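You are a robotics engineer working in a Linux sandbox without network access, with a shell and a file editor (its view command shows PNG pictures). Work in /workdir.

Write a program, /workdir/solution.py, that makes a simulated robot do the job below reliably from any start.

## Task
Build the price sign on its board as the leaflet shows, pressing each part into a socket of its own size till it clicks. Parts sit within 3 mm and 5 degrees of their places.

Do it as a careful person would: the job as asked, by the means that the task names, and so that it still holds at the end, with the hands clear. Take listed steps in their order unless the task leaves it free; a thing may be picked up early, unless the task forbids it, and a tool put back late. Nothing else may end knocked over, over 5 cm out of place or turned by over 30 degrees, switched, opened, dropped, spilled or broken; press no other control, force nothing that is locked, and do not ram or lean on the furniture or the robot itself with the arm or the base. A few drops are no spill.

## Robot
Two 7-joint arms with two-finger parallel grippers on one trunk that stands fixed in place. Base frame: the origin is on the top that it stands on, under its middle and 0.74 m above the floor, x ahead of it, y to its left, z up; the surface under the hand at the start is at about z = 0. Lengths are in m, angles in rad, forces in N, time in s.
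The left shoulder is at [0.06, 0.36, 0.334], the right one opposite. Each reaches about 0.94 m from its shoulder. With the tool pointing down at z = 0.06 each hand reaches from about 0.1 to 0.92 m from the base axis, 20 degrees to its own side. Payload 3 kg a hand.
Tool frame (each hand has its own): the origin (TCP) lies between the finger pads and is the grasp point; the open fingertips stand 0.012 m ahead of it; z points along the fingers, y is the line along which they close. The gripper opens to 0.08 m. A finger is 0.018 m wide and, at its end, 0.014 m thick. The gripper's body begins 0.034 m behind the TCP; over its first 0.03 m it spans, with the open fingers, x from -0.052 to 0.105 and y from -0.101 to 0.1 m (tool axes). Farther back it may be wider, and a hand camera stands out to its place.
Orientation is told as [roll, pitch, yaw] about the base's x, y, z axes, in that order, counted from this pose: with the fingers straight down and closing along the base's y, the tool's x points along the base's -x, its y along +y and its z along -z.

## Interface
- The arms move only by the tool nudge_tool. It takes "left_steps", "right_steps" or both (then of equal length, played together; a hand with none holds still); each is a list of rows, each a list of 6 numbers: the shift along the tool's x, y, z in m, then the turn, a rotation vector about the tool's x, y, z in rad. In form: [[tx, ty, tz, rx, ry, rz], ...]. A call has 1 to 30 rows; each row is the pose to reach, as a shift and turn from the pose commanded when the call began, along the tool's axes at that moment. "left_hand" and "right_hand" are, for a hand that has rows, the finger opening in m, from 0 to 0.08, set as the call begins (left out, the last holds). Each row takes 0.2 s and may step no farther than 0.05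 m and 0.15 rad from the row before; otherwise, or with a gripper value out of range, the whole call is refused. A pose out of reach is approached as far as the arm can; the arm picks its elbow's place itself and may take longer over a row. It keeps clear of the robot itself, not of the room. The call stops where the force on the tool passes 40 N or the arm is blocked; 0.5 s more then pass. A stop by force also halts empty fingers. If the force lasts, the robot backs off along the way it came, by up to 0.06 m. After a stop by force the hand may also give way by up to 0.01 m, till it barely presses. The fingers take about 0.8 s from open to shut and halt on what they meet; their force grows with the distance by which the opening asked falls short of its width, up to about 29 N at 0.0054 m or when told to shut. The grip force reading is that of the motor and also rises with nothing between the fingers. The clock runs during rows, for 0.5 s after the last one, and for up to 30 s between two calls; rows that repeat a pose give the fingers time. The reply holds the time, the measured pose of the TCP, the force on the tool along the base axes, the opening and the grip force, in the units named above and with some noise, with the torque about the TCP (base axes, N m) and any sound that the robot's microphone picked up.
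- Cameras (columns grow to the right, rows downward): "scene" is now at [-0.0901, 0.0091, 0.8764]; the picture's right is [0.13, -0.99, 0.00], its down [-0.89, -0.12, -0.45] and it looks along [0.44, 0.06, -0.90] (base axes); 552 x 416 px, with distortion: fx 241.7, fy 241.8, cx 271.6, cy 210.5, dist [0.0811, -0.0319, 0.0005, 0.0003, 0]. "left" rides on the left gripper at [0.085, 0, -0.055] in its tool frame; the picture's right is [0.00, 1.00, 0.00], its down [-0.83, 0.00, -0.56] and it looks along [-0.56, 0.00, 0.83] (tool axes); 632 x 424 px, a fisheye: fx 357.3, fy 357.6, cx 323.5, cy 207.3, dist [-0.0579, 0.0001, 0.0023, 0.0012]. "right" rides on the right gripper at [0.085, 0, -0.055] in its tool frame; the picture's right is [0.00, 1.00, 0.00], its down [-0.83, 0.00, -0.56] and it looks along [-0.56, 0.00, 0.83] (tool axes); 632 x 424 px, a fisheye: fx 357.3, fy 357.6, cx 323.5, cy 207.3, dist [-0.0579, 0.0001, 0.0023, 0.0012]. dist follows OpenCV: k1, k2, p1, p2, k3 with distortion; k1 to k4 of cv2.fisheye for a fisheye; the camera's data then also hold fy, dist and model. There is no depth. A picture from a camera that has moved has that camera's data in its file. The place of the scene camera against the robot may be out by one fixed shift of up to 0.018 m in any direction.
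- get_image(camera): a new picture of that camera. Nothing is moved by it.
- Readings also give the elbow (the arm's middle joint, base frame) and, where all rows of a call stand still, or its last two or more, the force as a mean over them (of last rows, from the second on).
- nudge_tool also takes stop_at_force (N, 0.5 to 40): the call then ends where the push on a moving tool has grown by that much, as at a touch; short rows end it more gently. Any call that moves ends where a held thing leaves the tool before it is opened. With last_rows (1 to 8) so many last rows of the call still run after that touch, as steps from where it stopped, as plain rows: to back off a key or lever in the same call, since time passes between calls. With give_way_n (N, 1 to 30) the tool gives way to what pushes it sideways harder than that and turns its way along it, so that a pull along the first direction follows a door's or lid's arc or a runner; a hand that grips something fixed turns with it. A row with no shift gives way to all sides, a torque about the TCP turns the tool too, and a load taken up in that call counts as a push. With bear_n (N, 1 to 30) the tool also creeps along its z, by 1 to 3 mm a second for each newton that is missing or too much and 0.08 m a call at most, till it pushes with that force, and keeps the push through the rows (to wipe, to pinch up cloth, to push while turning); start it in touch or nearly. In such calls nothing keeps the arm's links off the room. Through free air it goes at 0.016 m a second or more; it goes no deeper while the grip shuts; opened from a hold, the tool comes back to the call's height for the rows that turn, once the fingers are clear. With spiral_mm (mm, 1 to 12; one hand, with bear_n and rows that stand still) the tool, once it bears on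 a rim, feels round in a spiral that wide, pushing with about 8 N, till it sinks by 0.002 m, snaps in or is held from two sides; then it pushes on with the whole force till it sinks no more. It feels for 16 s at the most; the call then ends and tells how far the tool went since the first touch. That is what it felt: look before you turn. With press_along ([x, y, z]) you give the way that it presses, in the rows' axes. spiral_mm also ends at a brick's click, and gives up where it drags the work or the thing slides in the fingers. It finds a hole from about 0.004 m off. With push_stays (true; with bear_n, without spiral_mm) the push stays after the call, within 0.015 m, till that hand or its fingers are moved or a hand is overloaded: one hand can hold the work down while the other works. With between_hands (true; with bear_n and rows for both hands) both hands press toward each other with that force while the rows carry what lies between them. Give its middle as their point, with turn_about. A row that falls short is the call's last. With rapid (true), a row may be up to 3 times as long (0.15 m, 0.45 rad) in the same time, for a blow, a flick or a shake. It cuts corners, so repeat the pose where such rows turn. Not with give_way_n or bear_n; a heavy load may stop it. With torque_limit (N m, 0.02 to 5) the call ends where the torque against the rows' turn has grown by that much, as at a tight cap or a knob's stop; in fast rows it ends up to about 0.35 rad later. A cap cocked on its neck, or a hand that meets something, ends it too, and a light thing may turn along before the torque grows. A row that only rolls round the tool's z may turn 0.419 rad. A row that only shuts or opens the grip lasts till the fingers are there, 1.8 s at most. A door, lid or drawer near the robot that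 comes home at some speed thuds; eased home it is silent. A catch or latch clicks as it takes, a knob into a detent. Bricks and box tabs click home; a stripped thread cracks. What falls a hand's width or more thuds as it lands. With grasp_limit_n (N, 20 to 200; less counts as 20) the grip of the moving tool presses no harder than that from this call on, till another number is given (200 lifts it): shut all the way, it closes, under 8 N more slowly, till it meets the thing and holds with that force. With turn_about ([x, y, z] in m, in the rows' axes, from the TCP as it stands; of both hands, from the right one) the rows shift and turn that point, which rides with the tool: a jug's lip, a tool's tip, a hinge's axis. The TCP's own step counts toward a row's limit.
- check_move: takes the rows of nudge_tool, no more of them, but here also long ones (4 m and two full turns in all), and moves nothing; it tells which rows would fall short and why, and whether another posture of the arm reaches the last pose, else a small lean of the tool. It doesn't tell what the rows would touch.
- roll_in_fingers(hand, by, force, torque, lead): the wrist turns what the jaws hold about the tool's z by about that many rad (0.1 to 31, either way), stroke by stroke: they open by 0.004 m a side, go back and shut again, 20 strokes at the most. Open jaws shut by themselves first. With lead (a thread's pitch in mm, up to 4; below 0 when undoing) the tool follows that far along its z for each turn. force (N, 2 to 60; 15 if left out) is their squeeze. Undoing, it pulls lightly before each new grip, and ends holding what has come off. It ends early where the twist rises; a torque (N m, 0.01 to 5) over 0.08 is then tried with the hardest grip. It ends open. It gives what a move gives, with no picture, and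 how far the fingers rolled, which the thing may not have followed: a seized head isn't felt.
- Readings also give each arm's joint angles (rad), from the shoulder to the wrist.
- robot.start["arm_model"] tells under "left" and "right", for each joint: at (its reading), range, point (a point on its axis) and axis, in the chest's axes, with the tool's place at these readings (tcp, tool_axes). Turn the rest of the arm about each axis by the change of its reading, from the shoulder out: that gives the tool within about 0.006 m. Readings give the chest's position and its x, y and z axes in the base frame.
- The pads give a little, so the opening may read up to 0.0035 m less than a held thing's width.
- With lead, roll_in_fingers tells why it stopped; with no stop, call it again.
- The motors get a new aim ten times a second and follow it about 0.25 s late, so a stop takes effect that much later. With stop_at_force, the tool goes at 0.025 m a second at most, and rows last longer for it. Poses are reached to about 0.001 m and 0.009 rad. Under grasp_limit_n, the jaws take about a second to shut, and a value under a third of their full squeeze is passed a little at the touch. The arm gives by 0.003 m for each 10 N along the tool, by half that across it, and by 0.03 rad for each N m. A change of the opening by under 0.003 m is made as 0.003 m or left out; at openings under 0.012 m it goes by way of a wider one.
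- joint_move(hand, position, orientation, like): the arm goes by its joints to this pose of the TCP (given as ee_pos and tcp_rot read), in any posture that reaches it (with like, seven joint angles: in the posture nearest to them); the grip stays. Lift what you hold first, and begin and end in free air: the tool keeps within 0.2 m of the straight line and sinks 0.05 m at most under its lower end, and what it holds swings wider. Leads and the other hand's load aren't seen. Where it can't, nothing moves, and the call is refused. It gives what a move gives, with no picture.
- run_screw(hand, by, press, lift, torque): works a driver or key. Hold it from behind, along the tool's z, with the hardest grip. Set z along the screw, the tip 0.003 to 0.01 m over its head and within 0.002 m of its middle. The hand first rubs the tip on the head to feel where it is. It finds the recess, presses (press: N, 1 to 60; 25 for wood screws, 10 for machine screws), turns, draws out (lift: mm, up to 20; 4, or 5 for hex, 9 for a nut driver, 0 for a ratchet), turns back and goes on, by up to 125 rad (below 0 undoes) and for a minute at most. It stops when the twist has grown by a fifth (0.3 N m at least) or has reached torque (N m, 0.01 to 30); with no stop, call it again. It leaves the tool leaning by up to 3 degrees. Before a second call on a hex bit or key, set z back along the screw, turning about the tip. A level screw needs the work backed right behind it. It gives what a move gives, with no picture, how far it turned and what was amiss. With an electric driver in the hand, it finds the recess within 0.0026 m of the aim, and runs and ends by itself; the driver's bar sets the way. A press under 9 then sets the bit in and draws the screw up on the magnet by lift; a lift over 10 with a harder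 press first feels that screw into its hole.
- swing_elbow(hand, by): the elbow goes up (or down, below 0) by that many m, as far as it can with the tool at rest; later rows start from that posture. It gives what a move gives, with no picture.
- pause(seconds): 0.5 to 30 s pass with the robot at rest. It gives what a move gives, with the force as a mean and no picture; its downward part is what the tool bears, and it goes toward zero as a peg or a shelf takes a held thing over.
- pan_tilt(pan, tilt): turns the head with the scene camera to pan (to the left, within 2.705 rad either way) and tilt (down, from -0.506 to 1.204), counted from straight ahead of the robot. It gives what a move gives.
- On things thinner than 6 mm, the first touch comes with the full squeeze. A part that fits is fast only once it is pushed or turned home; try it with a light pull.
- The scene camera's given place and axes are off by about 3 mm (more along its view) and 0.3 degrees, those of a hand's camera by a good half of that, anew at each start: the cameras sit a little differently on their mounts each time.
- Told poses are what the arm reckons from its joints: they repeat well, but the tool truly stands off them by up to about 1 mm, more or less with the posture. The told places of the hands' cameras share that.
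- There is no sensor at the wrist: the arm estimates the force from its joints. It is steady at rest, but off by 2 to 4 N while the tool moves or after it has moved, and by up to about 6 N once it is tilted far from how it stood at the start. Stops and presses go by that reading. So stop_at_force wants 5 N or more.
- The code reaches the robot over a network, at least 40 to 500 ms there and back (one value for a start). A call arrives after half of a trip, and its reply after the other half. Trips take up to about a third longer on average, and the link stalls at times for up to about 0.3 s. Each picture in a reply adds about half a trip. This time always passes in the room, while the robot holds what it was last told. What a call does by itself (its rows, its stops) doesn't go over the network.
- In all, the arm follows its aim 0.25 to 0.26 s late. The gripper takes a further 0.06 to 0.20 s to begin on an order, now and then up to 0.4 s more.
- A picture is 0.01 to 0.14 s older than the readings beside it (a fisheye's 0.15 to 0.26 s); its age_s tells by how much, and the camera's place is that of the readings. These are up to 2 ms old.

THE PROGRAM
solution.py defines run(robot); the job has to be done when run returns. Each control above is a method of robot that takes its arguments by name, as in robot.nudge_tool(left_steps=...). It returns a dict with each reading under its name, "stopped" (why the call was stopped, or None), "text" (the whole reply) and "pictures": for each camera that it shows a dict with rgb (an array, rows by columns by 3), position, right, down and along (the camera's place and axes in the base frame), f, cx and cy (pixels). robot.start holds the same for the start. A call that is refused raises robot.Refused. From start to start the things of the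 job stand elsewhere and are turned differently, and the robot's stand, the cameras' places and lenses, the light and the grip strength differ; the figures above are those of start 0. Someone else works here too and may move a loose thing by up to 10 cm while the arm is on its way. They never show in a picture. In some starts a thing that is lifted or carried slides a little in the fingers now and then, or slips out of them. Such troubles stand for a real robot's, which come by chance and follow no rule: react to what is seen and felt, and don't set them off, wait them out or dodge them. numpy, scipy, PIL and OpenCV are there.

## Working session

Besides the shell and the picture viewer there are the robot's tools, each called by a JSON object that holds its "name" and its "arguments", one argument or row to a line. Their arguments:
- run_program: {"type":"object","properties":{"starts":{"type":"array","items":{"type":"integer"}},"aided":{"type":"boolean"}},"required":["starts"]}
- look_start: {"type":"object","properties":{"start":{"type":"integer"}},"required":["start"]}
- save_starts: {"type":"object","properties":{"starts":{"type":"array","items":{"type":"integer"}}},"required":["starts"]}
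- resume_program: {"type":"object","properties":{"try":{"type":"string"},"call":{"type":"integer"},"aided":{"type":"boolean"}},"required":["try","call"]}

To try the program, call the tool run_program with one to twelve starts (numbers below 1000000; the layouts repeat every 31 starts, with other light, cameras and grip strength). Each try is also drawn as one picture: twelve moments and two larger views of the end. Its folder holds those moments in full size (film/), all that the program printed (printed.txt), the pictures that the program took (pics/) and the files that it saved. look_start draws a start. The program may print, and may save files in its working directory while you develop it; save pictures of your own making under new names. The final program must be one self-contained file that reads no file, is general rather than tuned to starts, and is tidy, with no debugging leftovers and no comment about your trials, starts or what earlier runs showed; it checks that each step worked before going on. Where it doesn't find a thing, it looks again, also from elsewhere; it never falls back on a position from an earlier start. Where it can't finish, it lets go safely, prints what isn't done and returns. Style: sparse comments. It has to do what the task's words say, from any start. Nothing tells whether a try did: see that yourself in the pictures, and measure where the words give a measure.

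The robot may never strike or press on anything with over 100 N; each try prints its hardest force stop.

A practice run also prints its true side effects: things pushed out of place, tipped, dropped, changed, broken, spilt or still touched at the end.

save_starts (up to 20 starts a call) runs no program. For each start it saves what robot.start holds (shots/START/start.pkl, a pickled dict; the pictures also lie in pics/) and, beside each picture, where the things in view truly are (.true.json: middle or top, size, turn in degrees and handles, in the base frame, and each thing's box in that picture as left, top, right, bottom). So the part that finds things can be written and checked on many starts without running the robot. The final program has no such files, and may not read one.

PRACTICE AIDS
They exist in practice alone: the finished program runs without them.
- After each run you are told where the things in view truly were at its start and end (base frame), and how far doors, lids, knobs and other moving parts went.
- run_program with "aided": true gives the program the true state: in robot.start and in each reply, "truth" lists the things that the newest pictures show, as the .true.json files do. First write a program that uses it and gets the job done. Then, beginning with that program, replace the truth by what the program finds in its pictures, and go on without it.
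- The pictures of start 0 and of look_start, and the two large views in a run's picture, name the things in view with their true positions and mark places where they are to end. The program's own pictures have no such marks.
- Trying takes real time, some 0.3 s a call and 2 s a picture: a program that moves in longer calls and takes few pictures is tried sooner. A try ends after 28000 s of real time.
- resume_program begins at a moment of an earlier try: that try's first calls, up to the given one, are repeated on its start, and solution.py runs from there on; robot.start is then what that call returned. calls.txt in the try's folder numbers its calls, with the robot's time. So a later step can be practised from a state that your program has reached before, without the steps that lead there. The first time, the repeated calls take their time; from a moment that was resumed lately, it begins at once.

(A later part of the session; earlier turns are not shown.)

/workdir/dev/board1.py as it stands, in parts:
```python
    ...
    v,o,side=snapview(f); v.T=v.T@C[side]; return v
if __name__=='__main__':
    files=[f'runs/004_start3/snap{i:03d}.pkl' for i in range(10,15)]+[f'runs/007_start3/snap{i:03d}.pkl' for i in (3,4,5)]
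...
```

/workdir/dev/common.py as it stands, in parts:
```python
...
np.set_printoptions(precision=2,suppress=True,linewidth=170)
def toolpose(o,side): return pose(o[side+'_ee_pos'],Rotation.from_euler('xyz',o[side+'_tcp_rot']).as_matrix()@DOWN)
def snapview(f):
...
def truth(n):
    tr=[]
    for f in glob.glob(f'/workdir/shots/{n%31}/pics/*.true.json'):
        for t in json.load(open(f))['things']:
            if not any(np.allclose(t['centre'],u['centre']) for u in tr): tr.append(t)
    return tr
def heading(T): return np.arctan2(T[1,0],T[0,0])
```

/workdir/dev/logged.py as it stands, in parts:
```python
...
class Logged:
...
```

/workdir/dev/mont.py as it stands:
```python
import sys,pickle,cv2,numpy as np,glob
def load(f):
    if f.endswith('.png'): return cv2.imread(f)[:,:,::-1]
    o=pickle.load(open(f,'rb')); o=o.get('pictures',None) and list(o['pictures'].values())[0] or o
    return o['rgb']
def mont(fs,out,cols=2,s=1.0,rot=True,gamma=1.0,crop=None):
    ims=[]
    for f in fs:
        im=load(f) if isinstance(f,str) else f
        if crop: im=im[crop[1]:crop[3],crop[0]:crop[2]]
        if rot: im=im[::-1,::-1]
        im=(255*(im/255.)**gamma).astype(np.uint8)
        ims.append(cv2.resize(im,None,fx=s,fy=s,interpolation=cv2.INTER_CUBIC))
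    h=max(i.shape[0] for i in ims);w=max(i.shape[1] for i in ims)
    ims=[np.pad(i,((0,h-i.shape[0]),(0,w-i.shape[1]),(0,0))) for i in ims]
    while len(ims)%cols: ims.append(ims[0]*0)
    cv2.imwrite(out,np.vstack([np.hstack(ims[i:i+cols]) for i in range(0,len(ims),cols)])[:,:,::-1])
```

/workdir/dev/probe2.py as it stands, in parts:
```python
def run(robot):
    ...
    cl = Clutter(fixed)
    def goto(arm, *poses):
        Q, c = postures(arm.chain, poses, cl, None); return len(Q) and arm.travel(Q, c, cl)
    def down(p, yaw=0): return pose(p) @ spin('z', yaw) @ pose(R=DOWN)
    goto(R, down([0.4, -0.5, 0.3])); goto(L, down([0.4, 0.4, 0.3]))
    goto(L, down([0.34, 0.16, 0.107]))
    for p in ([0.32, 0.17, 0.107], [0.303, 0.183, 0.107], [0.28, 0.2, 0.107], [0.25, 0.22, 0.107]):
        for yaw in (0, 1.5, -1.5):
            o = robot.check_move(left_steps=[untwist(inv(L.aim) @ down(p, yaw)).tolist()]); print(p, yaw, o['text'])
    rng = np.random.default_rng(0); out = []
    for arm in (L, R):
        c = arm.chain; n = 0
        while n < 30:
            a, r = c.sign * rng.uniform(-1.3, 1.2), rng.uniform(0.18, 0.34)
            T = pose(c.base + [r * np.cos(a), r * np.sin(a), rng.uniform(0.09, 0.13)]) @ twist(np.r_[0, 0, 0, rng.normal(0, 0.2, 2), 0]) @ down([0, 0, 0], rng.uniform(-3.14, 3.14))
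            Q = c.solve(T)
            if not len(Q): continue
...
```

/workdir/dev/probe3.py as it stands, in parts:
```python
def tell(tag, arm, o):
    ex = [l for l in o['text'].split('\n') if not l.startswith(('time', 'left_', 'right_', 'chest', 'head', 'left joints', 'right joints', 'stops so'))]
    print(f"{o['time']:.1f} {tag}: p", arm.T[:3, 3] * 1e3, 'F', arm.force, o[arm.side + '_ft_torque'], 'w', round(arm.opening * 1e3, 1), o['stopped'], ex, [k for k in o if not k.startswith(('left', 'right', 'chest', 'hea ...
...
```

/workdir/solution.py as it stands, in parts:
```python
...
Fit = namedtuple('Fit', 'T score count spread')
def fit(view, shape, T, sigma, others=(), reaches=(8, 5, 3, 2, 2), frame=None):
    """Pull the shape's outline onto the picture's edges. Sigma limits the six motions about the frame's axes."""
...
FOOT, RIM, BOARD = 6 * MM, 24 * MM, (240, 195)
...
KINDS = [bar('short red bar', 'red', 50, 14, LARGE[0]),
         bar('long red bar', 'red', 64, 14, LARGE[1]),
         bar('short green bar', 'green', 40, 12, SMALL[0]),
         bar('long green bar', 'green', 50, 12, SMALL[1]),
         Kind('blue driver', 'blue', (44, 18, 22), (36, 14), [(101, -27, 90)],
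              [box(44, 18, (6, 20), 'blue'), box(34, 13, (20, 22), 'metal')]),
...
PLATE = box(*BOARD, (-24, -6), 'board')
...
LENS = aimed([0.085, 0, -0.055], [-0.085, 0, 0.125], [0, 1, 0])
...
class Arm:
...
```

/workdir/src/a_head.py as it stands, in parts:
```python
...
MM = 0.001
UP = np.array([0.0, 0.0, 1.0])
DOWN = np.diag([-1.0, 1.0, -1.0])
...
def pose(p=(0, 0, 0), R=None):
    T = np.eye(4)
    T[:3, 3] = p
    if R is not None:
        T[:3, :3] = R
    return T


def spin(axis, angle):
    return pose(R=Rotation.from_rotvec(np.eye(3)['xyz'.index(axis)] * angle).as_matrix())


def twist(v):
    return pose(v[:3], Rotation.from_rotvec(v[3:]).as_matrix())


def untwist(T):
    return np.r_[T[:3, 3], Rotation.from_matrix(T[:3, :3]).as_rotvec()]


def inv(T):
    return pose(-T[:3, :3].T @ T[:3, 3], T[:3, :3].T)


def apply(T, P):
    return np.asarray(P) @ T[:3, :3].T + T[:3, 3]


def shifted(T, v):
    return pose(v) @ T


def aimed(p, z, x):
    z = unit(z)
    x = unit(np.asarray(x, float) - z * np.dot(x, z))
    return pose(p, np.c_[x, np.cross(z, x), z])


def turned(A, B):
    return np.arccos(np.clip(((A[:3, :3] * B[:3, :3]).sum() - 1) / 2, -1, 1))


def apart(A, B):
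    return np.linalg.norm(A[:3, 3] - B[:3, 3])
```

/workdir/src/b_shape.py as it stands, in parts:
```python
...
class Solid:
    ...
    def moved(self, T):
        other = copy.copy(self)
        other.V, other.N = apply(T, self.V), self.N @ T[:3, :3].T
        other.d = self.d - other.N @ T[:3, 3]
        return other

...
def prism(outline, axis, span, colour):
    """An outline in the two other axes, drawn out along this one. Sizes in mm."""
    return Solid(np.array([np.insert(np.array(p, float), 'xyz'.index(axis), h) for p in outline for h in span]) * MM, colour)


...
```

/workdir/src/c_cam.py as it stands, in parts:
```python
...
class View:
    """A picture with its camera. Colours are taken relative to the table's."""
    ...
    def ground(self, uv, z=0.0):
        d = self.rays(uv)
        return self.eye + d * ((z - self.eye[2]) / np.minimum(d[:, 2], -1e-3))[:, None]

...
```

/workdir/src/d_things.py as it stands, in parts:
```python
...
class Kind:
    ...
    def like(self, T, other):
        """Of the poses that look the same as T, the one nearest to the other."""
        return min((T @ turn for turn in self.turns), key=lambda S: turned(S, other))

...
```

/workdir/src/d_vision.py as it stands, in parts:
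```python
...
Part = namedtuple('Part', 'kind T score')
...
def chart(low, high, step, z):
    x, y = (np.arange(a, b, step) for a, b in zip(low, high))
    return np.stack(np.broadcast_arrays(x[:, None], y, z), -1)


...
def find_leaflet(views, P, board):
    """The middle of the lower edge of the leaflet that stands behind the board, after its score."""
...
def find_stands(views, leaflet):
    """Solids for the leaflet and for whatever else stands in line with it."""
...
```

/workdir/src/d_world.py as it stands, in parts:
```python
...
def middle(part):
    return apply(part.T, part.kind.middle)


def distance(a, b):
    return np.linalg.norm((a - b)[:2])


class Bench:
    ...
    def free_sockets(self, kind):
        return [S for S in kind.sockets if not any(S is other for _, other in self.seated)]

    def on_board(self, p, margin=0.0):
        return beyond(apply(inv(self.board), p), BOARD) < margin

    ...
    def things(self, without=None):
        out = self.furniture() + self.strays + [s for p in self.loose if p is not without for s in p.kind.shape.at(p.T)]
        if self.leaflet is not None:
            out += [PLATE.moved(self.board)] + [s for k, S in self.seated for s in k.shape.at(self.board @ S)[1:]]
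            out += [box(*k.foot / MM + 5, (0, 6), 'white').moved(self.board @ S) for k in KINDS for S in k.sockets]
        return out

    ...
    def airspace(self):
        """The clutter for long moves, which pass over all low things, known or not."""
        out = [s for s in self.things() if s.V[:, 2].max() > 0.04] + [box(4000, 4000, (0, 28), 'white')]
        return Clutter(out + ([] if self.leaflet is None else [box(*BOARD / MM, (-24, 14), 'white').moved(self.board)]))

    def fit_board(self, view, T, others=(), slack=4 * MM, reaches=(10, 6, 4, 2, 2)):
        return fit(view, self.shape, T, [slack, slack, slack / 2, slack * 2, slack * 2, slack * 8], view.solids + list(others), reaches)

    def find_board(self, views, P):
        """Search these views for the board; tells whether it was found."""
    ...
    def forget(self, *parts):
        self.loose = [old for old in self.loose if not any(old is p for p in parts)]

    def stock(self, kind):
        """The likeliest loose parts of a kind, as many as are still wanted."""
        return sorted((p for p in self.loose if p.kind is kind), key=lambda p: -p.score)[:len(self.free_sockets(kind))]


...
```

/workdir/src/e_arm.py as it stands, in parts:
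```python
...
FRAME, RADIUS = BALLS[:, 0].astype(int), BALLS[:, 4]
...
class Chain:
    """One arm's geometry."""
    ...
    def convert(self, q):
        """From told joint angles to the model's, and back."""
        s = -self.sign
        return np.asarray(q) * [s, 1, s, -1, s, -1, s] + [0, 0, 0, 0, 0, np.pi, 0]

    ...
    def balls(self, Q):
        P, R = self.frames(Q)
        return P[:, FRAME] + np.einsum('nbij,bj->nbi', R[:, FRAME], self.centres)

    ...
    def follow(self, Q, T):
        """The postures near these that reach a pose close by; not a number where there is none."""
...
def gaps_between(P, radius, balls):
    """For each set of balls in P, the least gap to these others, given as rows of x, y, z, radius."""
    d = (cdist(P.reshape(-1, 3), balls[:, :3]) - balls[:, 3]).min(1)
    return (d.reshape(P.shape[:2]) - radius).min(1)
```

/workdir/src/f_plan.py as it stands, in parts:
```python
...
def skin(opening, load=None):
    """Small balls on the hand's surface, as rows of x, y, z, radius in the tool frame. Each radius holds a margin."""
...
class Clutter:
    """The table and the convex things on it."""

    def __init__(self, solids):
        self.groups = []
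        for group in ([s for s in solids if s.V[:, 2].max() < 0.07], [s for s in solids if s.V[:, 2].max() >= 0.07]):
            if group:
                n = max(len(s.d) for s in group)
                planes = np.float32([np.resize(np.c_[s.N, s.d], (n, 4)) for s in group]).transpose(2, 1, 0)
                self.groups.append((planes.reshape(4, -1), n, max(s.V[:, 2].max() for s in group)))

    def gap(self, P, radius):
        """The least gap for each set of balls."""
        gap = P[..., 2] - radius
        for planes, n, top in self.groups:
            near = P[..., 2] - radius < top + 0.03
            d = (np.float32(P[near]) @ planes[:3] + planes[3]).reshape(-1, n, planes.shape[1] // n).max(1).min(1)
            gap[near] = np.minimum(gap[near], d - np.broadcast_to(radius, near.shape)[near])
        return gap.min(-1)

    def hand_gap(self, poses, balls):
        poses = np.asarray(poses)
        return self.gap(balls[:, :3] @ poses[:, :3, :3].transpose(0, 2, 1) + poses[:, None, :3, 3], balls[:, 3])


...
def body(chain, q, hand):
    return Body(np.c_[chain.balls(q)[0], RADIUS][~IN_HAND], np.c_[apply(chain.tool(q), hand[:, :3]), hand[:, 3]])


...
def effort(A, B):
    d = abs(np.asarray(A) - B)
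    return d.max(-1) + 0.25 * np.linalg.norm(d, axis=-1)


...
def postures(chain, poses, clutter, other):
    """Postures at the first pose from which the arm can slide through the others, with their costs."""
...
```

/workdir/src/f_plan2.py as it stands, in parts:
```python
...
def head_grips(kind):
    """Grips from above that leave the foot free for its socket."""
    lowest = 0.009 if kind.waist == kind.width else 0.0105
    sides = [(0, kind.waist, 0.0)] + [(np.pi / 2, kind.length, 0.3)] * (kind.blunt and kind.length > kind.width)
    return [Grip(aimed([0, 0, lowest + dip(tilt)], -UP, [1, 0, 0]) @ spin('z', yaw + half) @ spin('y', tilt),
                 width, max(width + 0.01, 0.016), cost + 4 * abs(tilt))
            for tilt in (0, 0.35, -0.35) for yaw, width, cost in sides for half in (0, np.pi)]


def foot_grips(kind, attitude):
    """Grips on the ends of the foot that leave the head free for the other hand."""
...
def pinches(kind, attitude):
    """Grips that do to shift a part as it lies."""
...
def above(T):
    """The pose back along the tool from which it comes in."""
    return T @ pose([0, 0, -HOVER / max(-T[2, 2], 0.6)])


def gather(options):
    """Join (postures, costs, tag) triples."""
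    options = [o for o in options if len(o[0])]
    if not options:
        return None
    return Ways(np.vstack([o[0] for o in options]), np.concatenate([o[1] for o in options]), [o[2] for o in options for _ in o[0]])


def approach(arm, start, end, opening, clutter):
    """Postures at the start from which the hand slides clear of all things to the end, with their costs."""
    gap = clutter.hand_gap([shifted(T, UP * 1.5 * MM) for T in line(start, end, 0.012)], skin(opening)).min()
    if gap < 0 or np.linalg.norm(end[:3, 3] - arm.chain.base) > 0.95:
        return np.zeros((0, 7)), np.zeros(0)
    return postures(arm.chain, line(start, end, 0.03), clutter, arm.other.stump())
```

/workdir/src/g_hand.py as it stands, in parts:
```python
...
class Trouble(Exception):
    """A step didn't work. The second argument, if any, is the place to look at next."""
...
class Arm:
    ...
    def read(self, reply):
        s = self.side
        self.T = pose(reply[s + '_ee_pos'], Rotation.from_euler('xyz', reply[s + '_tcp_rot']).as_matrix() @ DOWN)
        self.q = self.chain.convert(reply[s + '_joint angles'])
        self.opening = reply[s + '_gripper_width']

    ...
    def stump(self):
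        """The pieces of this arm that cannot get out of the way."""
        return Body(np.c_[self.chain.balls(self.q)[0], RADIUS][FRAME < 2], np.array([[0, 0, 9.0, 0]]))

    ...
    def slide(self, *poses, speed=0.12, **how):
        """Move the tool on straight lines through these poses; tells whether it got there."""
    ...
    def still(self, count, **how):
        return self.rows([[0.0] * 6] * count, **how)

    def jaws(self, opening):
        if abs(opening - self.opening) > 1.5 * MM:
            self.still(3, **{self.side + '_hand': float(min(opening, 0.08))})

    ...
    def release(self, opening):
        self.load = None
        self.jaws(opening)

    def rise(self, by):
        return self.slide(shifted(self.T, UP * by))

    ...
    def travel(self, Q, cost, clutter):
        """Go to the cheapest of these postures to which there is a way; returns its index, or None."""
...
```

```bash
cd /workdir; python3 - <<'EOF'
s=open('src/d_vision.py').read()
s+='''

def locate(view, kind, T, hand, sigma, others=()):
    """Fit a part in a hand's fingers, where it may have slid or swung."""
    others = view.solids + list(others)
    best = fit(view, kind.shape, T, sigma, others, frame=hand)
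    if best.score < 0.75:
        for x, z, swing in itertools.product((0, -0.005, 0.005), (0, -0.004, 0.004), (0, -0.25, 0.25)):
            start = hand @ twist([x, 0, z, 0, swing, 0]) @ inv(hand) @ T
            f = fit(view, kind.shape, start, sigma * np.array([2, 1, 2, 1, 3, 1]), others, (12, 8, 5, 3, 2, 2), hand)
            if f.score > best.score + 0.05 and f.count > 0.5 * best.count:
                best = f
    return best
'''
open('src/d_vision.py','w').write(s)
EOF
cat > src/h_job.py <<'EOF'


# ---------------------------------------------------------------- the job

Plan = namedtuple('Plan', 'cost arm part ways spot')


class Job:
    def __init__(self, robot):
        self.robot, self.bench = robot, Bench()
        self.arms = left, right = Arm(robot, 'left'), Arm(robot, 'right')
        left.other, right.other = right, left
        self.rng, self.whim = np.random.default_rng(0), 0.0

    def noise(self, size=None):
        """Grows with each failure, so that another way is tried."""
        return self.whim * self.rng.random(size)

    # ---- getting about

    def go(self, arm, ways):
        """Bring the arm into one of these postures; returns its tag."""
        air = self.bench.airspace()
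        self.withdraw(arm, air)
        cost = ways.cost + self.noise(len(ways.Q))
        goal = body(arm.chain, ways.Q[(cost + effort(ways.Q, arm.q)).argmin()], arm.skin())
        for margin in (0.07, 9):
            if arm.other.load is None and self.room(arm.other, arm.other.q, goal)[0] < margin:
                self.park(arm.other, goal)
            index = arm.travel(ways.Q, cost, air)
            if index is not None:
                return ways.tags[index]
        raise Trouble(f'the {arm.side} arm found no way')

    @staticmethod
    def room(arm, Q, goal):
        return gaps_between(arm.chain.balls(Q)[:, FRAME > 1], RADIUS[FRAME > 1], np.vstack(goal))

    def withdraw(self, arm, air):
        hand, other = arm.skin(), arm.other.body()
        here = np.c_[apply(arm.T, hand[:, :3]), hand[:, 3]]
        if gaps_between(here[None, :, :3], hand[:, 3], other.hand)[0] < 0.005:
            arm.slide(arm.T @ pose([0, 0, -0.04]))
        elif air.hand_gap([arm.T], hand)[0] < 0 and arm.T[2, 3] < 0.09:
            arm.slide(above(arm.T))

    def park(self, arm, goal):
        air = self.bench.airspace()
        self.withdraw(arm, air)
        Q = np.array([[arm.chain.sign * a, -0.6, 0, -2.5, 0, 1.9, np.clip(arm.q[6], -1.5, 1.5)] for a in (0.1, 0.5, 0.9, 1.3, 1.7, 2.2)])
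        return arm.travel(Q, 20 * np.maximum(0.18 - self.room(arm, Q, goal), 0) + self.noise(len(Q)), air) is not None

    def look(self, at, height=0.42, arms=None):
        """A view of this point from a free hand, or None."""
        air = self.bench.airspace()
        for arm in arms or sorted((a for a in self.arms if a.load is None), key=lambda a: abs(a.chain.base[1] - at[1])):
            options = []
            for lean, side in [(0, 0)] + list(itertools.product((0.25, 0.5), np.arange(6) * np.pi / 3)):
                eye = at + height * np.array([np.tan(lean) * np.cos(side), np.tan(lean) * np.sin(side), 1])
                extra = 3 * lean + 3 * self.noise()
                for roll in np.arange(8) * np.pi / 4:
                    T = aimed(eye, at - eye, [np.sin(roll), np.cos(roll), 0]) @ inv(LENS)
                    if air.hand_gap([T], skin(0.08))[0] > 0.02:
                        Q, cost = postures(arm.chain, [T], air, arm.other.stump())
                        options.append((Q, cost + extra + 0.7 * abs(np.sin(roll)), None))
            ways = gather(options)
            if ways is not None:
                try:
                    self.go(arm, ways)
                except Dropped:
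                    raise
                except Trouble:
                    continue
                arm.jaws(0.08)
                return arm.view()
        return None

    # ---- finding things

    def survey(self):
        bench, head = self.bench, View(self.robot.start['pictures']['scene'])
        gaze = head.ground([head.size / 2])[0, 1]
        for arm in self.arms:
            arm.rise(max(0.38 - arm.T[2, 3], 0))
        views = []
        for lines in ((0.42, 0.14, -0.14, -0.42), (-0.7, -0.28, 0, 0.28, 0.7)):
            for i, y in enumerate(lines):
                views += [self.look(np.array([x, gaze + y, 0])) for x in (0.15, 0.45)[::(-1) ** i]]
            views = [v for v in views if v is not None]
            area = [-0.06, gaze - max(lines) - 0.2], [0.76, gaze + max(lines) + 0.2]
            if bench.find_board(views, chart(*area, 3 * MM, RIM)):
                score, leaflet = find_leaflet(views, chart(*area, 2 * MM, 0.0), bench.board)
                if score > 0.45:
                    break
        else:
            raise Trouble('the board and its leaflet were not found')
        bench.leaflet, bench.stands = leaflet, find_stands(views, leaflet)
        for view in views:
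            bench.note(view, view.ground([view.size / 2])[0], 0.27)
        for arm, x, y in itertools.product(self.arms, (0.3, 0.4, 0.2), (0.2, 0.35)):
            if not arm.calibrated:
                self.look(np.array([x, arm.chain.sign * y, 0]), arms=[arm])

    def examine(self, at, height=0.28):
        at = np.array([at[0], at[1], 0])
        view = self.look(at, height)
        if view is None:
            return
        if self.bench.on_board(at, 0.12):
            self.check_board(view)
        self.bench.note(view, at, 0.7 * height)

    def check_board(self, view, others=()):
        """The board's pose as this view has it, or None. If it has been moved, the bench learns of it."""
        bench = self.bench
        f = bench.fit_board(view, bench.board, others)
        if f.score > 0.6 and f.count > 100:
            bench.board = aimed([*f.T[:2, 3], RIM], UP, f.T[:3, 0])
            return f.T
        if f.count > 250:
            bench.find_board([view], chart(bench.board[:2, 3] - 0.3, bench.board[:2, 3] + 0.3, 3 * MM, RIM))
        return None

    def search(self, kind, near):
        """Look over the table till a part of this kind is known."""
        bench = self.bench
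        places = [np.array([x, bench.leaflet[1, 3] + y, 0]) for x in (0.1, 0.3, 0.5) for y in (-0.48, -0.24, 0, 0.24, 0.48)]
        for at in sorted(places, key=lambda p: distance(p, near)):
            if bench.stock(kind):
                break
            self.examine(at + [*self.noise(2) * 0.05, 0], 0.34)

    # ---- choosing a way

    def ways_to_take(self, arm, part, grips, clutter):
        options = []
        for grip in sorted(grips, key=lambda g: g.cost):
            if any(len(cost) and cost.min() < grip.cost + 0.2 for _, cost, _ in options):
                break
            T = part.T @ grip.G
            Q, cost = approach(arm, above(T), T, grip.gape, clutter)
            options.append((Q, cost + grip.cost, grip))
        return gather(options)

    def ways_to_seat(self, arm, kind, G, width, clutter):
        options = []
        for socket, turn in itertools.product(self.bench.free_sockets(kind), kind.turns):
            T = self.bench.board @ socket @ turn @ G
            options.append((*approach(arm, shifted(T, UP * 0.045), T, max(width + 0.006, 0.013), clutter), (socket, turn)))
        return gather(options)

    def seating_grips(self, arm, kind):
        """The grips with which this arm reaches a free socket, each with that cost added."""
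        grips, out, clutter = head_grips(kind), [], self.bench.clutter()
        for pair in zip(grips[::2], grips[1::2]):
            if any(g.cost < pair[0].cost for g in out):
                break
            ways = self.ways_to_seat(arm, kind, pair[0].G, pair[0].width, clutter)
            if ways is not None:
                out += [g._replace(cost=g.cost + ways.cost.min()) for g in pair]
        return out

    def direct(self, part, seating, clutter):
        """Plans that bring a part into a socket without putting it down."""
        attitude, plans = part.kind.attitude(part.T), []
        for arm in self.arms:
            grips = seating[arm]
            if attitude != UPRIGHT:
                then = [g.cost for g in seating[arm.other] if g.width == part.kind.waist]
                grips = [g._replace(cost=g.cost + min(then)) for g in foot_grips(part.kind, attitude) if then]
            ways = self.ways_to_take(arm, part, grips, clutter)
            if ways is not None:
                plans.append(Plan(ways.cost.min() + self.noise(), arm, part, ways, None))
        return plans

    def spots(self, arm, kind, rest, near, clutter):
        """Poses on free table, the nearest first."""
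        bench = self.bench
        grid = chart([0.18, bench.leaflet[1, 3] - 0.5], [bench.leaflet[0, 3] - 0.06, bench.leaflet[1, 3] + 0.5], 0.03, 0.0).reshape(-1, 3)
        low = Clutter([s for s in bench.things() if s.V[:, 2].min() < 0.02 and distance(s.V.mean(0), near) > 0.02], floor=-1.0)
        room = low.gap(grid[:, None] + [0, 0, 0.012], np.zeros(1))
        cost = np.linalg.norm(grid - near * [1, 1, 0], axis=1) + 8 * np.maximum(kind.length / 2 + 0.035 - room, 0) + 0.1 * self.noise(len(grid))
        cost += 3 * sum(np.maximum(abs(np.linalg.norm(grid - a.chain.base, axis=1) - 0.5) - 0.18, 0) for a in self.arms)
        chosen = []
        for i in np.argsort(cost):
            if room[i] > kind.length / 2 + 0.008 and len(chosen) < 8 and all(distance(grid[i], p) > 0.05 for p in chosen):
                chosen.append(grid[i])
        return [pose(p) @ spin('z', yaw) @ rest for p in chosen for yaw in np.arange(8) * np.pi / 4]

    def ways_to_set_down(self, arm, T, grip, clutter):
        return gather([(*approach(arm, above(T @ grip.G), T @ grip.G, grip.gape, clutter), T)])

    def detour(self, part, seating):
        """A plan that shifts a part to where a direct plan exists."""
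        kind, clutter = part.kind, self.bench.clutter(part)
        attitude = kind.attitude(part.T)
        grips = head_grips(kind) if attitude == UPRIGHT else [g._replace(cost=g.cost + 0.5) for g in pinches(kind, attitude)]
        grips += foot_grips(kind, attitude) if attitude != UPRIGHT else []
        takes = [(arm, self.ways_to_take(arm, part, grips, clutter)) for arm in self.arms]
        for arm, ways in sorted(((a, w) for a, w in takes if w is not None), key=lambda t: t[1].cost.min() + self.noise()):
            grip = ways.tags[(ways.cost + self.noise(len(ways.cost))).argmin()]
            own = np.array([tag is grip for tag in ways.tags])
            plans = []
            for spot in self.spots(arm, kind, kind.rests[attitude], middle(part), clutter):
                down = self.ways_to_set_down(arm, spot, grip, clutter)
                then = [] if down is None else self.direct(Part(kind, spot, 1), seating, clutter)
                if then:
                    cost = ways.cost.min() + down.cost.min() + min(p.cost for p in then)
                    plans.append(Plan(cost, arm, part, gather([(ways.Q[own], ways.cost[own], grip)]), spot))
                if len(plans) == 4:
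                    break
            if plans:
                return [min(plans, key=lambda p: p.cost)]
        return []

    def choose(self, kind, seating):
        parts = self.bench.stock(kind)
        plans = [p for part in parts for p in self.direct(part, seating, self.bench.clutter(part))]
        if not plans or min(p.cost for p in plans) > 4.5:
            plans += [p._replace(cost=p.cost + 1) for part in parts for p in self.detour(part, seating)]
        if not plans:
            raise Trouble(f'no hand gets at the {kind.name}', middle(parts[self.rng.integers(len(parts))]))
        return min(plans, key=lambda p: p.cost)

    # ---- handling a part

    def pick(self, arm, part, ways):
        bench, kind, place = self.bench, part.kind, middle(part)
        grip = self.go(arm, ways)
        arm.jaws(grip.gape)
        view = arm.view()
        if bench.on_board(place, 0.08):
            self.check_board(view)
        bench.forget(part)
        seen = [p for p in bench.note(view, place, 0.11) if p.kind is kind and distance(middle(p), place) < 0.015]
        if not seen:
            raise Trouble(f'the {kind.name} is not where it was', place)
        now = seen[0]
        T = kind.like(now.T, part.T)
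        goal = T @ grip.G
        if turned(T, part.T) > 0.25 or bench.clutter(now).hand_gap([shifted(goal, UP * 1.5 * MM)], skin(grip.gape))[0] < -1.5 * MM:
            raise Trouble(f'the {kind.name} lies otherwise than it seemed')
        arrived = arm.slide(goal @ pose([0, 0, -0.03])) and arm.slide(goal, stop_at_force=12)
        if arrived and np.linalg.norm(arm.T[:3, 3] - goal[:3, 3]) > 0.8 * MM:
            arm.slide(goal)
        if not (arrived and arm.grasp(grip.width)):
            arm.jaws(grip.gape)
            arm.slide(above(arm.T))
            raise Trouble(f'the fingers missed the {kind.name}', place)
        bench.forget(now)
        arm.load = Held(kind, inv(grip.G), grip)
        arm.slide(above(goal))

    def set_down(self, arm, spots):
        """Lay the load at the first of these poses that can be reached."""
        kind, T, grip = arm.load
        clutter, held = self.bench.clutter(), grip._replace(G=inv(T))
        for spot in spots:
            sunk = Clutter([]).hand_gap([spot @ held.G], skin(grip.gape))[0]
            spot = shifted(spot, UP * max(-sunk, 0.5 * MM))
            ways = self.ways_to_set_down(arm, spot, held, clutter)
            if ways is not None:
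                self.go(arm, ways)
                goal = spot @ held.G
                if arm.slide(goal @ pose([0, 0, -0.025])):
                    arm.slide(goal, stop_at_force=8)
                part = Part(kind, arm.held_at, 0.4)
                arm.release(grip.gape)
                arm.slide(above(arm.T))
                self.bench.add(part)
                self.bench.note(arm.view(), middle(part), 0.11)
                return
        raise Trouble(f'there is no place for the {kind.name}')

    def meetings(self, giver, grips):
        """Ways for the giver to hold out its load; each tag holds the ways for the other hand to come for it."""
        bench, taker, air = self.bench, giver.other, self.bench.airspace()
        kind, G = giver.load.kind, inv(giver.load.T)
        turn = max(kind.turns[::len(kind.turns) // 2], key=lambda t: apply(t @ G, [0.085, 0, -0.1])[1])
        between = (giver.T[:3, 3] + bench.board[:3, 3]) / 2
        places = list(itertools.product((0.28, 0.36, 0.44), np.arange(-0.3, 0.31, 0.1), (0.125, 0.2), (-0.7, 0, 0.7), (0.55, 0.9, 1.57)))
        prior = np.array([2 * distance(np.array([x, y, 0]), between) + 8 * z + 0.7 * bench.on_board(np.array([x, y, 0]), 0.05)
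                          + 0.5 * (roll > 1) + 0.5 * self.rng.random() for x, y, z, _, roll in places])
        options = []
        for i in np.argsort(prior):
            x, y, z, yaw, roll = places[i]
            W = pose([x, y, z]) @ spin('z', yaw + np.pi * (giver.side == 'right')) @ spin('x', roll) @ turn
            if air.hand_gap([W @ G], giver.skin())[0] < 0.018:
                continue
            Q, cost = postures(giver.chain, [W @ G], air, taker.stump())
            if len(Q):
                best = (cost + effort(Q, giver.q)).argmin()
                takes = self.ways_to_receive(taker, kind, W, grips, air, body(giver.chain, Q[best], giver.skin()))
                if takes is not None:
                    near = effort(Q, Q[best]) < 0.3
                    options.append((Q[near], cost[near] + prior[i] + (takes.cost + 0.5 * effort(takes.Q, taker.q)).min(), None))
            if len(options) == 10:
                break
        return gather(options)

    def ways_to_receive(self, taker, kind, T, grips, air, giver):
        options = []
        for grip in grips:
            end = T @ grip.G
            poses = [end @ pose([0, 0, -kind.height - 0.02]), end @ pose([0, 0, 0.004])]
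            if air.hand_gap(poses, skin(grip.gape)).min() > 0.015:
                Q, cost = postures(taker.chain, poses, air, giver)
                options.append((Q, cost + grip.cost, grip))
        return gather(options)

    def hand_over(self, giver, grips):
        taker, kind = giver.other, giver.load.kind
        grips = [g for g in grips if g.width == kind.waist]
        ways = self.meetings(giver, grips)
        if ways is not None:
            self.go(giver, ways)
            ways = self.ways_to_receive(taker, kind, giver.held_at, grips, self.bench.airspace(), giver.body())
        if ways is None:
            raise Trouble('the hands cannot meet')
        taker.jaws(grips[0].gape)
        grip = self.go(taker, ways)
        start = taker.T
        for _ in range(3):
            offer = locate(taker.view(), kind, giver.held_at, giver.T, [2 * MM, 2 * MM, 2 * MM, 0.03, 0.04, 0.03])
            if turned(offer.T, giver.held_at) > 0.4 or offer.score < 0.4:
                break
            goal = offer.T @ grip.G
            if taker.slide(goal @ pose([0, 0, -kind.height])) and taker.slide(goal, stop_at_force=12) and taker.grasp(grip.width):
                taker.load = Held(kind, inv(grip.G), grip)
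                giver.release(min(kind.foot[0] + 0.012, 0.08))
                taker.slide(taker.T @ pose([0, 0, -0.04]))
                self.check_load(taker, taker.view())
                return
            taker.jaws(grip.gape)
            taker.slide(start)
        raise Trouble(f'the {kind.name} could not be handed over')

    def check_load(self, arm, view, backdrop=()):
        kind = arm.load.kind
        f = locate(view, kind, arm.held_at, arm.T, [1.5 * MM, 0.3 * MM, 1.5 * MM, 0.01, 0.04, 0.01], backdrop)
        if f.score > 0.5 and f.count > 30:
            arm.load = arm.load._replace(T=inv(arm.T) @ f.T)

    def sight(self, arm, socket):
        """The socket's pose and the load's, both from one picture."""
        view = arm.view()
        board = self.check_board(view, arm.load.kind.shape.at(arm.held_at))
        if board is None:
            return None
        self.check_load(arm, view, [PLATE.moved(board)])
        return aimed(apply(board, socket[:3, 3]), UP, (board @ socket)[:3, 0])

    def push(self, arm, force, **how):
        """Bear down; tells whether a click was heard."""
        reply = arm.still(3 if how else 10, bear_n=force, press_along=(-arm.T[2, :3]).tolist(), **how)
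        return any(word in str(reply.get('heard')) for word in ('snap', 'click'))

    def insert(self, arm):
        bench, kind = self.bench, arm.load.kind
        for attempt in range(4):
            ways = self.ways_to_seat(arm, kind, inv(arm.load.T), arm.load.grip.width, bench.clutter())
            if ways is None:
                break
            socket, turn = self.go(arm, ways)
            seat = self.sight(arm, socket @ turn)
            if seat is None:
                self.find_board_again(arm)
                continue
            if apart(shifted(seat, UP * 0.045), arm.held_at) > 0.02 or turned(seat, arm.held_at) > 0.3:
                continue
            arm.slide(shifted(seat, UP * 0.025) @ inv(arm.load.T))
            arm.slide(shifted(seat, UP * 0.01) @ inv(arm.load.T), stop_at_force=12)
            seat = self.sight(arm, socket @ turn)
            if seat is not None and apart(seat, arm.held_at) < 0.016 and arm.slide(shifted(seat, UP * 0.0075) @ inv(arm.load.T)):
                clicked = self.push(arm, 25, spiral_mm=3 + attempt)
                if clicked or (inv(seat) @ arm.held_at)[2, 3] < 2.5 * MM:
                    arm.release(max(arm.load.grip.width + 0.006, 0.013))
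                    arm.rise(0.045)
                    return self.confirm(arm, kind, socket, turn, clicked)
            arm.rise(0.04)
        raise Trouble(f'the {kind.name} did not go into its socket')

    def find_board_again(self, arm):
        self.park(arm, arm.other.body())
        view = self.look(self.bench.board[:3, 3] * [1, 1, 0], arms=[arm.other])
        if view is None:
            arm.rise(0.02)
            view = arm.view()
        self.check_board(view)

    def proud(self, view, kind, socket):
        """How far a part stands above its seat: infinite if it isn't there, None if the view doesn't tell."""
        board = self.bench.fit_board(view, self.bench.board, kind.shape.at(self.bench.board @ socket))
        if kind.colour == 'black' or board.score < 0.6:
            return None
        seat = board.T @ socket
        f = fit(view, kind.shape, seat, [0.3 * MM, 0.3 * MM, 3 * MM, 0.03, 0.03, 0.02], view.solids + [PLATE.moved(board.T)])
        off = untwist(inv(seat) @ f.T)
        return None if f.count < 25 else off[2] if f.score > 0.45 and np.hypot(*off[:2]) < 2 * MM else np.inf

    def confirm(self, arm, kind, socket, turn, clicked):
        """See that the part is home; if it isn't, press on its top."""
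        for attempt in range(3):
            proud = self.proud(arm.view(), kind, socket)
            if proud is not None and proud > 3.5 * MM and not clicked:
                raise Trouble(f'the {kind.name} is not in its socket', apply(self.bench.board, socket[:3, 3]))
            if attempt == 2 or clicked and (proud is None or proud < 1.5 * MM or attempt):
                break
            seat, start = self.bench.board @ socket, arm.T
            tool = min((seat @ t @ pose(R=DOWN) for t in (spin('z', k * np.pi / 2) for k in range(4))), key=lambda T: turned(T, start))
            arm.jaws(0.004)
            arm.slide(shifted(tool, UP * (kind.height + 0.016)) @ pose([0, 0.0065, 0]), stop_at_force=12)
            clicked |= self.push(arm, 30)
            arm.slide(start)
        self.bench.seat(kind, socket)

    # ---- the whole

    def mount(self, kind, near):
        """Bring one part of this kind nearer to its socket, or into it."""
        self.search(kind, near)
        if not self.bench.stock(kind):
            raise Trouble(f'no {kind.name} was found')
        seating = {arm: self.seating_grips(arm, kind) for arm in self.arms}
        _, arm, part, ways, spot = self.choose(kind, seating)
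        self.pick(arm, part, ways)
        if spot is not None:
            return self.set_down(arm, [spot])
        if kind.attitude(part.T) != UPRIGHT:
            self.hand_over(arm, seating[arm.other])
            arm = arm.other
        self.insert(arm)

    def free_hands(self):
        for arm in self.arms:
            if arm.load is not None:
                kind, clutter = arm.load.kind, self.bench.clutter()
                rest = max(kind.rests, key=lambda r: -(r @ inv(arm.load.T))[2, 2])
                self.set_down(arm, self.spots(arm, kind, rest, arm.T[:3, 3], clutter))

    def build(self, kind):
        failures, near = 0, None
        while self.bench.free_sockets(kind) and failures < 8:
            left, self.whim = len(self.bench.free_sockets(kind)), min(0.4 * max(failures - 1, 0), 2.0)
            try:
                self.free_hands()
                if near is not None:
                    self.examine(near)
                where, near = self.bench.board[:3, 3] if near is None else near, None
                self.mount(kind, where)
            except Trouble as trouble:
                print('Trying again:', trouble.args[0])
                near = trouble.args[1] if len(trouble.args) > 1 else None
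            failures = 0 if len(self.bench.free_sockets(kind)) < left else failures + 1

    def finish(self):
        try:
            self.free_hands()
        except Trouble as trouble:
            print(trouble.args[0])
        for arm in self.arms:
            self.park(arm, arm.other.body())


def run(robot):
    job = Job(robot)
    try:
        job.survey()
        for kind in KINDS:
            job.build(kind)
    except Trouble as trouble:
        print(trouble.args[0])
    job.finish()
    missing = [f'{len(job.bench.free_sockets(k))} x {k.name}' for k in KINDS if job.bench.free_sockets(k)]
    print('Not done: ' + ', '.join(missing) if missing else 'The sign is built.')
EOF
python3 - <<'EOF'
s=open('/workdir/src/f_plan.py').read()
s=s.replace("""    def __init__(self, solids):
        self.groups = []""","""    def __init__(self, solids, floor=0.0):
        self.groups, self.floor = [], floor""").replace("gap = P[..., 2] - radius\n","gap = P[..., 2] - radius - self.floor\n")
open('/workdir/src/f_plan.py','w').write(s)
EOF
cat > dev/debug.py <<'EOF'


import traceback
_view, _n = Arm.view, [0]
def LOG(*a): print('   #', *a, file=ROBOT.log)
def view(self):
    v = _view(self); tag = sys._getframe(1).f_code.co_name
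    pickle.dump(dict(pic=v.pic, T=v.T, tool=self.T, side=self.side, q={a.side: a.q for a in (self, self.other)},
                     tools={a.side: a.T for a in (self, self.other)}, opening={a.side: a.opening for a in (self, self.other)},
                     load={a.side: a.load and (KINDS.index(a.load.kind), a.load.T) for a in (self, self.other)}, board=JOB.bench.board,
                     seated=[(KINDS.index(k), S) for k, S in JOB.bench.seated], leaflet=JOB.bench.leaflet), open(f'v{ROBOT.n:04d}_{tag}.pkl', 'wb'))
    return v
import sys
Arm.view = view
def wrap(owner, name, show):
    f = getattr(owner, name) if not isinstance(owner, dict) else owner[name]
    def g(*a, **k):
        t = time.process_time()
        try: r = f(*a, **k)
        except Trouble as e:
            LOG(name, 'TROUBLE', e.args); raise
        s = show(r, *a, **k)
        if s is not None: LOG(name, f'({time.process_time() - t:.1f}s)', s)
        return r
    if isinstance(owner, dict): owner[name] = g
    else: setattr(owner, name, g)
def mm(T): return untwist(T) * 1e3
def pp(p): return f'{p.kind.name}/{p.kind.attitude(p.T)} {middle(p) * 1e3} {np.degrees(np.arctan2(p.T[1, 0], p.T[0, 0])):.0f} s={p.score:.2f}'
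wrap(Bench, 'note', lambda r, *a, **k: '; '.join(pp(p) for p in r) + f' | loose {len(a[0].loose)} strays {len(a[0].strays)}')
wrap(Bench, 'find_board', lambda r, b, *a: f'{r} {None if b.board is None else mm(b.board)}')
wrap(Bench, 'fit_board', lambda r, b, v, T, *a, **k: None if 'reaches' in k else f'{r.score:.2f} n={r.count} {mm(inv(T) @ r.T)}')
wrap(globals(), 'locate', lambda r, v, kind, T, *a: f'{r.score:.2f} n={r.count} {mm(inv(T) @ r.T)}')
wrap(Job, 'choose', lambda r, *a: f'==== {r.arm.side} cost {r.cost:.2f} {pp(r.part)} spot {None if r.spot is None else mm(r.spot)}')
wrap(Job, 'seating_grips', lambda r, j, arm, kind: f'{arm.side} {[round(float(g.cost), 2) for g in r[::2]]}')
wrap(Job, 'meetings', lambda r, *a: f'{r and r.cost.min()}')
wrap(Job, 'proud', lambda r, *a: f'{r if r is None else round(r * 1e3, 2)}')
wrap(Job, 'push', lambda r, j, arm, *a, **k: f'{r}')
wrap(Job, 'mount', lambda r, *a: 'ok')
wrap(Job, 'survey', lambda r, j: f'{[(a.calibrated, mm(inv(LENS) @ a.mount)) for a in j.arms]} leaflet {mm(j.bench.leaflet)} ' + str([len([p for p in j.bench.loose if p.kind is k]) for k in KINDS]))
_init = Job.__init__
def init(self, robot):
    global JOB
    JOB = self; _init(self, robot)
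Job.__init__ = init
_run = run
def run(robot):
    global ROBOT
    ROBOT = Logged(robot)
    try: _run(ROBOT)
    except Exception:
        traceback.print_exc(file=ROBOT.log); raise
EOF
cat > dev/fake.py <<'EOF'
"""Kinematic stand-in for the robot with perception taken from truth: tests the planning only."""
from common import *
import common
class Refused(Exception): pass
class Fake:
    Refused=Refused
    def __init__(s,start):
        s.ch={a:Chain(a) for a in('left','right')}; s.q={a:s.ch[a].convert(start[a+'_joint angles']) for a in s.ch}; s.w={a:0.08 for a in s.ch}
        s.start={**start,**s.reply()}; s.moves=0; s.eff=0; s.short=0; s.next_width=None
    def reply(s,**k):
        o=dict(stopped=None,**k)
        for a,c in s.ch.items():
            T=c.tool(s.q[a]); o[a+'_ee_pos']=T[:3,3]; o[a+'_tcp_rot']=Rotation.from_matrix(T[:3,:3]@DOWN).as_euler('xyz'); o[a+'_joint angles']=c.convert(s.q[a]); o[a+'_gripper_width']=s.w[a]
        return o
    def joint_move(s,hand,position,orientation,like):
        q=s.ch[hand].convert(like); s.moves+=1; s.eff+=abs(q-s.q[hand]).max(); s.q[hand]=q; return s.reply()
    def nudge_tool(s,**k):
        a='left' if 'left_steps' in k else 'right'; c=s.ch[a]; T=c.tool(s.q[a])
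        for r in k[a+'_steps']:
            assert np.linalg.norm(r[:3])<1
            q=c.follow(s.q[a][None],T@twist(np.array(r)))[0]
            if np.isnan(q).any() or c.margin(q)<0: s.short+=1; break
            s.q[a]=q
        if a+'_hand' in k: s.w[a]=k[a+'_hand'] or s.next_width
        return s.reply(heard='snap' if 'bear_n' in k else None)
def layout(n,rng):
    tr=truth(n); b=[t for t in tr if 'board' in t['name']][0]
    B=pose([*b['centre'][:2],RIM])@spin('z',np.radians(b['yaw'])); parts=[]
    for t in tr:
        for k in KINDS:
            if k.name==t['name']:
                yaw=t['yaw']-(90 if t['size'][1]>t['size'][0] else 0)
                parts.append(Part(k,pose([*t['centre'][:2],0])@spin('z',np.radians(yaw))@k.rests[0 if t['tilt']>45 else 1],0.9))
    return B,parts
def play(n,B,parts,leaflet,verbose=False):
    start=pickle.load(open(f'/workdir/shots/{n}/start.pkl','rb')); robot=Fake(start); job=Job(robot); b=job.bench
    b.board,b.leaflet,b.loose=B,leaflet,list(parts); b.stands=[prism(STAND,'y',(-228,228),'white').moved(leaflet)]
    world=list(parts); notes=[]
    def note(view,centre,radius):
        seen=[p for p in world if distance(middle(p),centre)<radius]
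        for p in seen: b.add(p)
        return seen
    b.note=note; job.check_board=lambda *a:b.board; job.check_load=lambda *a:None; job.proud=lambda *a:0.0; job.search=lambda *a:None; job.examine=lambda *a:None
    for arm in job.arms:
        arm.view=lambda:None
        def grasp(width,arm=arm):
            robot.next_width=width; ok=Arm.grasp(arm,width)
            world[:]=[p for p in world if np.linalg.norm(middle(p)-arm.T[:3,3])>0.035]; return ok
        arm.grasp=grasp
    common.locate=lambda v,k,T,*a:Fit(T,1,100,0)
    sd=job.set_down
    def set_down(arm,spots):
        k=arm.load.kind; n0=len(b.loose); sd(arm,spots); world.append(b.loose[-1] if b.loose[-1].score==0.4 else [p for p in b.loose if p.score==0.4 and not any(p is w for w in world)][0]); notes.append('D')
    job.set_down=set_down
    ch=job.choose; costs=[]
    def choose(*a):
        p=ch(*a); costs.append(p.cost)
        if verbose: print('  ',p.arm.side,round(p.cost,2),p.part.kind.name,middle(p.part),None if p.spot is None else p.spot[:3,3])
        return p
    job.choose=choose
    common.print=lambda *a:notes.append(a[-1])
    t=time.time()
    for arm in job.arms: arm.rise(0.38-arm.T[2,3])
    for k in KINDS:
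        for S in k.sockets[sum(p.kind is k for p in parts):]: b.seat(k,S)
        job.build(k)
    del common.print
    left=[(p.kind.name,middle(p)[:2].round(3).tolist(),round(np.degrees(heading(p.T)))) for p in world]
    from collections import Counter
    print(n,len(parts),'board',B[:2,3],round(np.degrees(heading(B))),f'{time.time()-t:.0f}s moves {robot.moves} eff {robot.eff:.0f} short {robot.short} maxcost {max(costs,default=0):.1f}',dict(Counter(notes)),'LEFT' if left else '',left or '',flush=True)
if __name__=='__main__':
    for n in map(int,sys.argv[1:]):
        B,parts=layout(n,None); y=np.array([middle(p)[1] for p in parts])
        red=[middle(p) for p in parts]
        cy=np.clip(B[1,3],-9,9) if n not in (12,22,17,25,13) else {12:.603,22:.234,17:0,25:.077,13:.03}[n]
        # slide the leaflet so that no part lies under it
        ys=[c for c in cy+np.array([0]+[s*k*0.01 for k in range(1,30) for s in (1,-1)]) if all(p[0]<0.525 or abs(p[1]-c)>0.255 for p in red)]
        play(n,B,parts,pose([0.538,ys[0],0]),len(sys.argv)==2)
EOF
python3 dev/fake.py 3
```

```text
   right 0.37 short red bar [0.32 0.31 0.01] None
   right 0.92 short red bar [0.3  0.19 0.01] None
   right 2.66 short red bar [0.15 0.2  0.01] [0.29 0.18 0.01]
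   right 2.66 short red bar [0.15 0.2  0.01] [0.29 0.18 0.01]
   right 2.72 short red bar [0.15 0.2  0.01] [0.3  0.2  0.01]
   right 2.78 short red bar [0.15 0.2  0.01] [0.3  0.2  0.01]
   right 3.12 short red bar [0.15 0.2  0.01] [0.29 0.18 0.01]
   right 2.86 short red bar [0.15 0.2  0.01] [0.3  0.2  0.01]
   left 5.07 short red bar [0.15 0.2  0.01] [ 0.19 -0.02  0.01]
   right 1.12 short red bar [ 0.18 -0.02  0.01] None
   right 0.41 long red bar [0.38 0.19 0.01] None
   left 0.57 long red bar [0.44 0.34 0.01] None
   right 2.71 long red bar [0.49 0.03 0.01] [0.45 0.2  0.01]
   left 0.39 long red bar [0.45 0.19 0.01] None
   left 3.5 long red bar [0.56 0.27 0.01] [0.44 0.2  0.01]
   left 0.49 long red bar [0.45 0.19 0.01] None
   left 0.43 short green bar [ 0.32 -0.16  0.01] None
   right 0.61 short green bar [ 0.42 -0.35  0.01] None
   left 2.18 short green bar [ 0.46 -0.04  0.01] [ 0.44 -0.16  0.01]
   right 0.47 short green bar [ 0.45 -0.17  0.01] None
   left 0.37 long green bar [ 0.32 -0.29  0.01] None
   left 0.38 long green bar [ 0.18 -0.17  0.01] None
   left 0.57 long green bar [ 0.37 -0.21  0.01] None
   left 2.15 long green bar [ 0.49 -0.11  0.01] [ 0.45 -0.19  0.01]
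   left 0.43 long green bar [ 0.45 -0.2   0.01] NoneTraceback (most recent call last):
  File "/workdir/dev/fake.py", line 78, in <module>
    play(n,B,parts,pose([0.538,ys[0],0]),len(sys.argv)==2)
    ~~~~^^^^^^^^^^^^^^^^^^^^^^^^^^^^^^^^^^^^^^^^^^^^^^^^^^
  File "/workdir/dev/fake.py", line 66, in play
    job.build(k)
    ~~~~~~~~~^^^
  File "src", line 1580, in build
  File "src", line 1554, in mount
  File "src", line 1284, in seating_grips
  File "src", line 956, in head_grips
TypeError: can't multiply sequence by non-int of type 'numpy.bool'
```

```bash
cd /workdir; sed -i 's/\[(np.pi \/ 2, kind.length, 0.3)\] \* (kind.blunt and kind.length > kind.width)/[(np.pi \/ 2, kind.length, 0.3)] * int(kind.blunt and kind.length > kind.width)/' src/f_plan2.py; wc -l src/*.py | tail -12; python3 dev/fake.py 3 | tail -3
```

```text
   68 src/a_head.py
   71 src/b_shape.py
  151 src/c_cam.py
  101 src/d_things.py
  187 src/d_vision.py
  109 src/d_world.py
  113 src/e_arm.py
  137 src/f_plan.py
   66 src/f_plan2.py
  127 src/g_hand.py
  475 src/h_job.py
 1605 total
   left 0.43 long green bar [ 0.45 -0.2   0.01] None
   right 0.48 yellow dot [0.43 0.28 0.01] None
3 15 board [0.33 0.  ] -90 19s moves 155 eff 128 short 1 maxcost 5.1 {'the right arm found no way': 6, 'D': 5}  
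```

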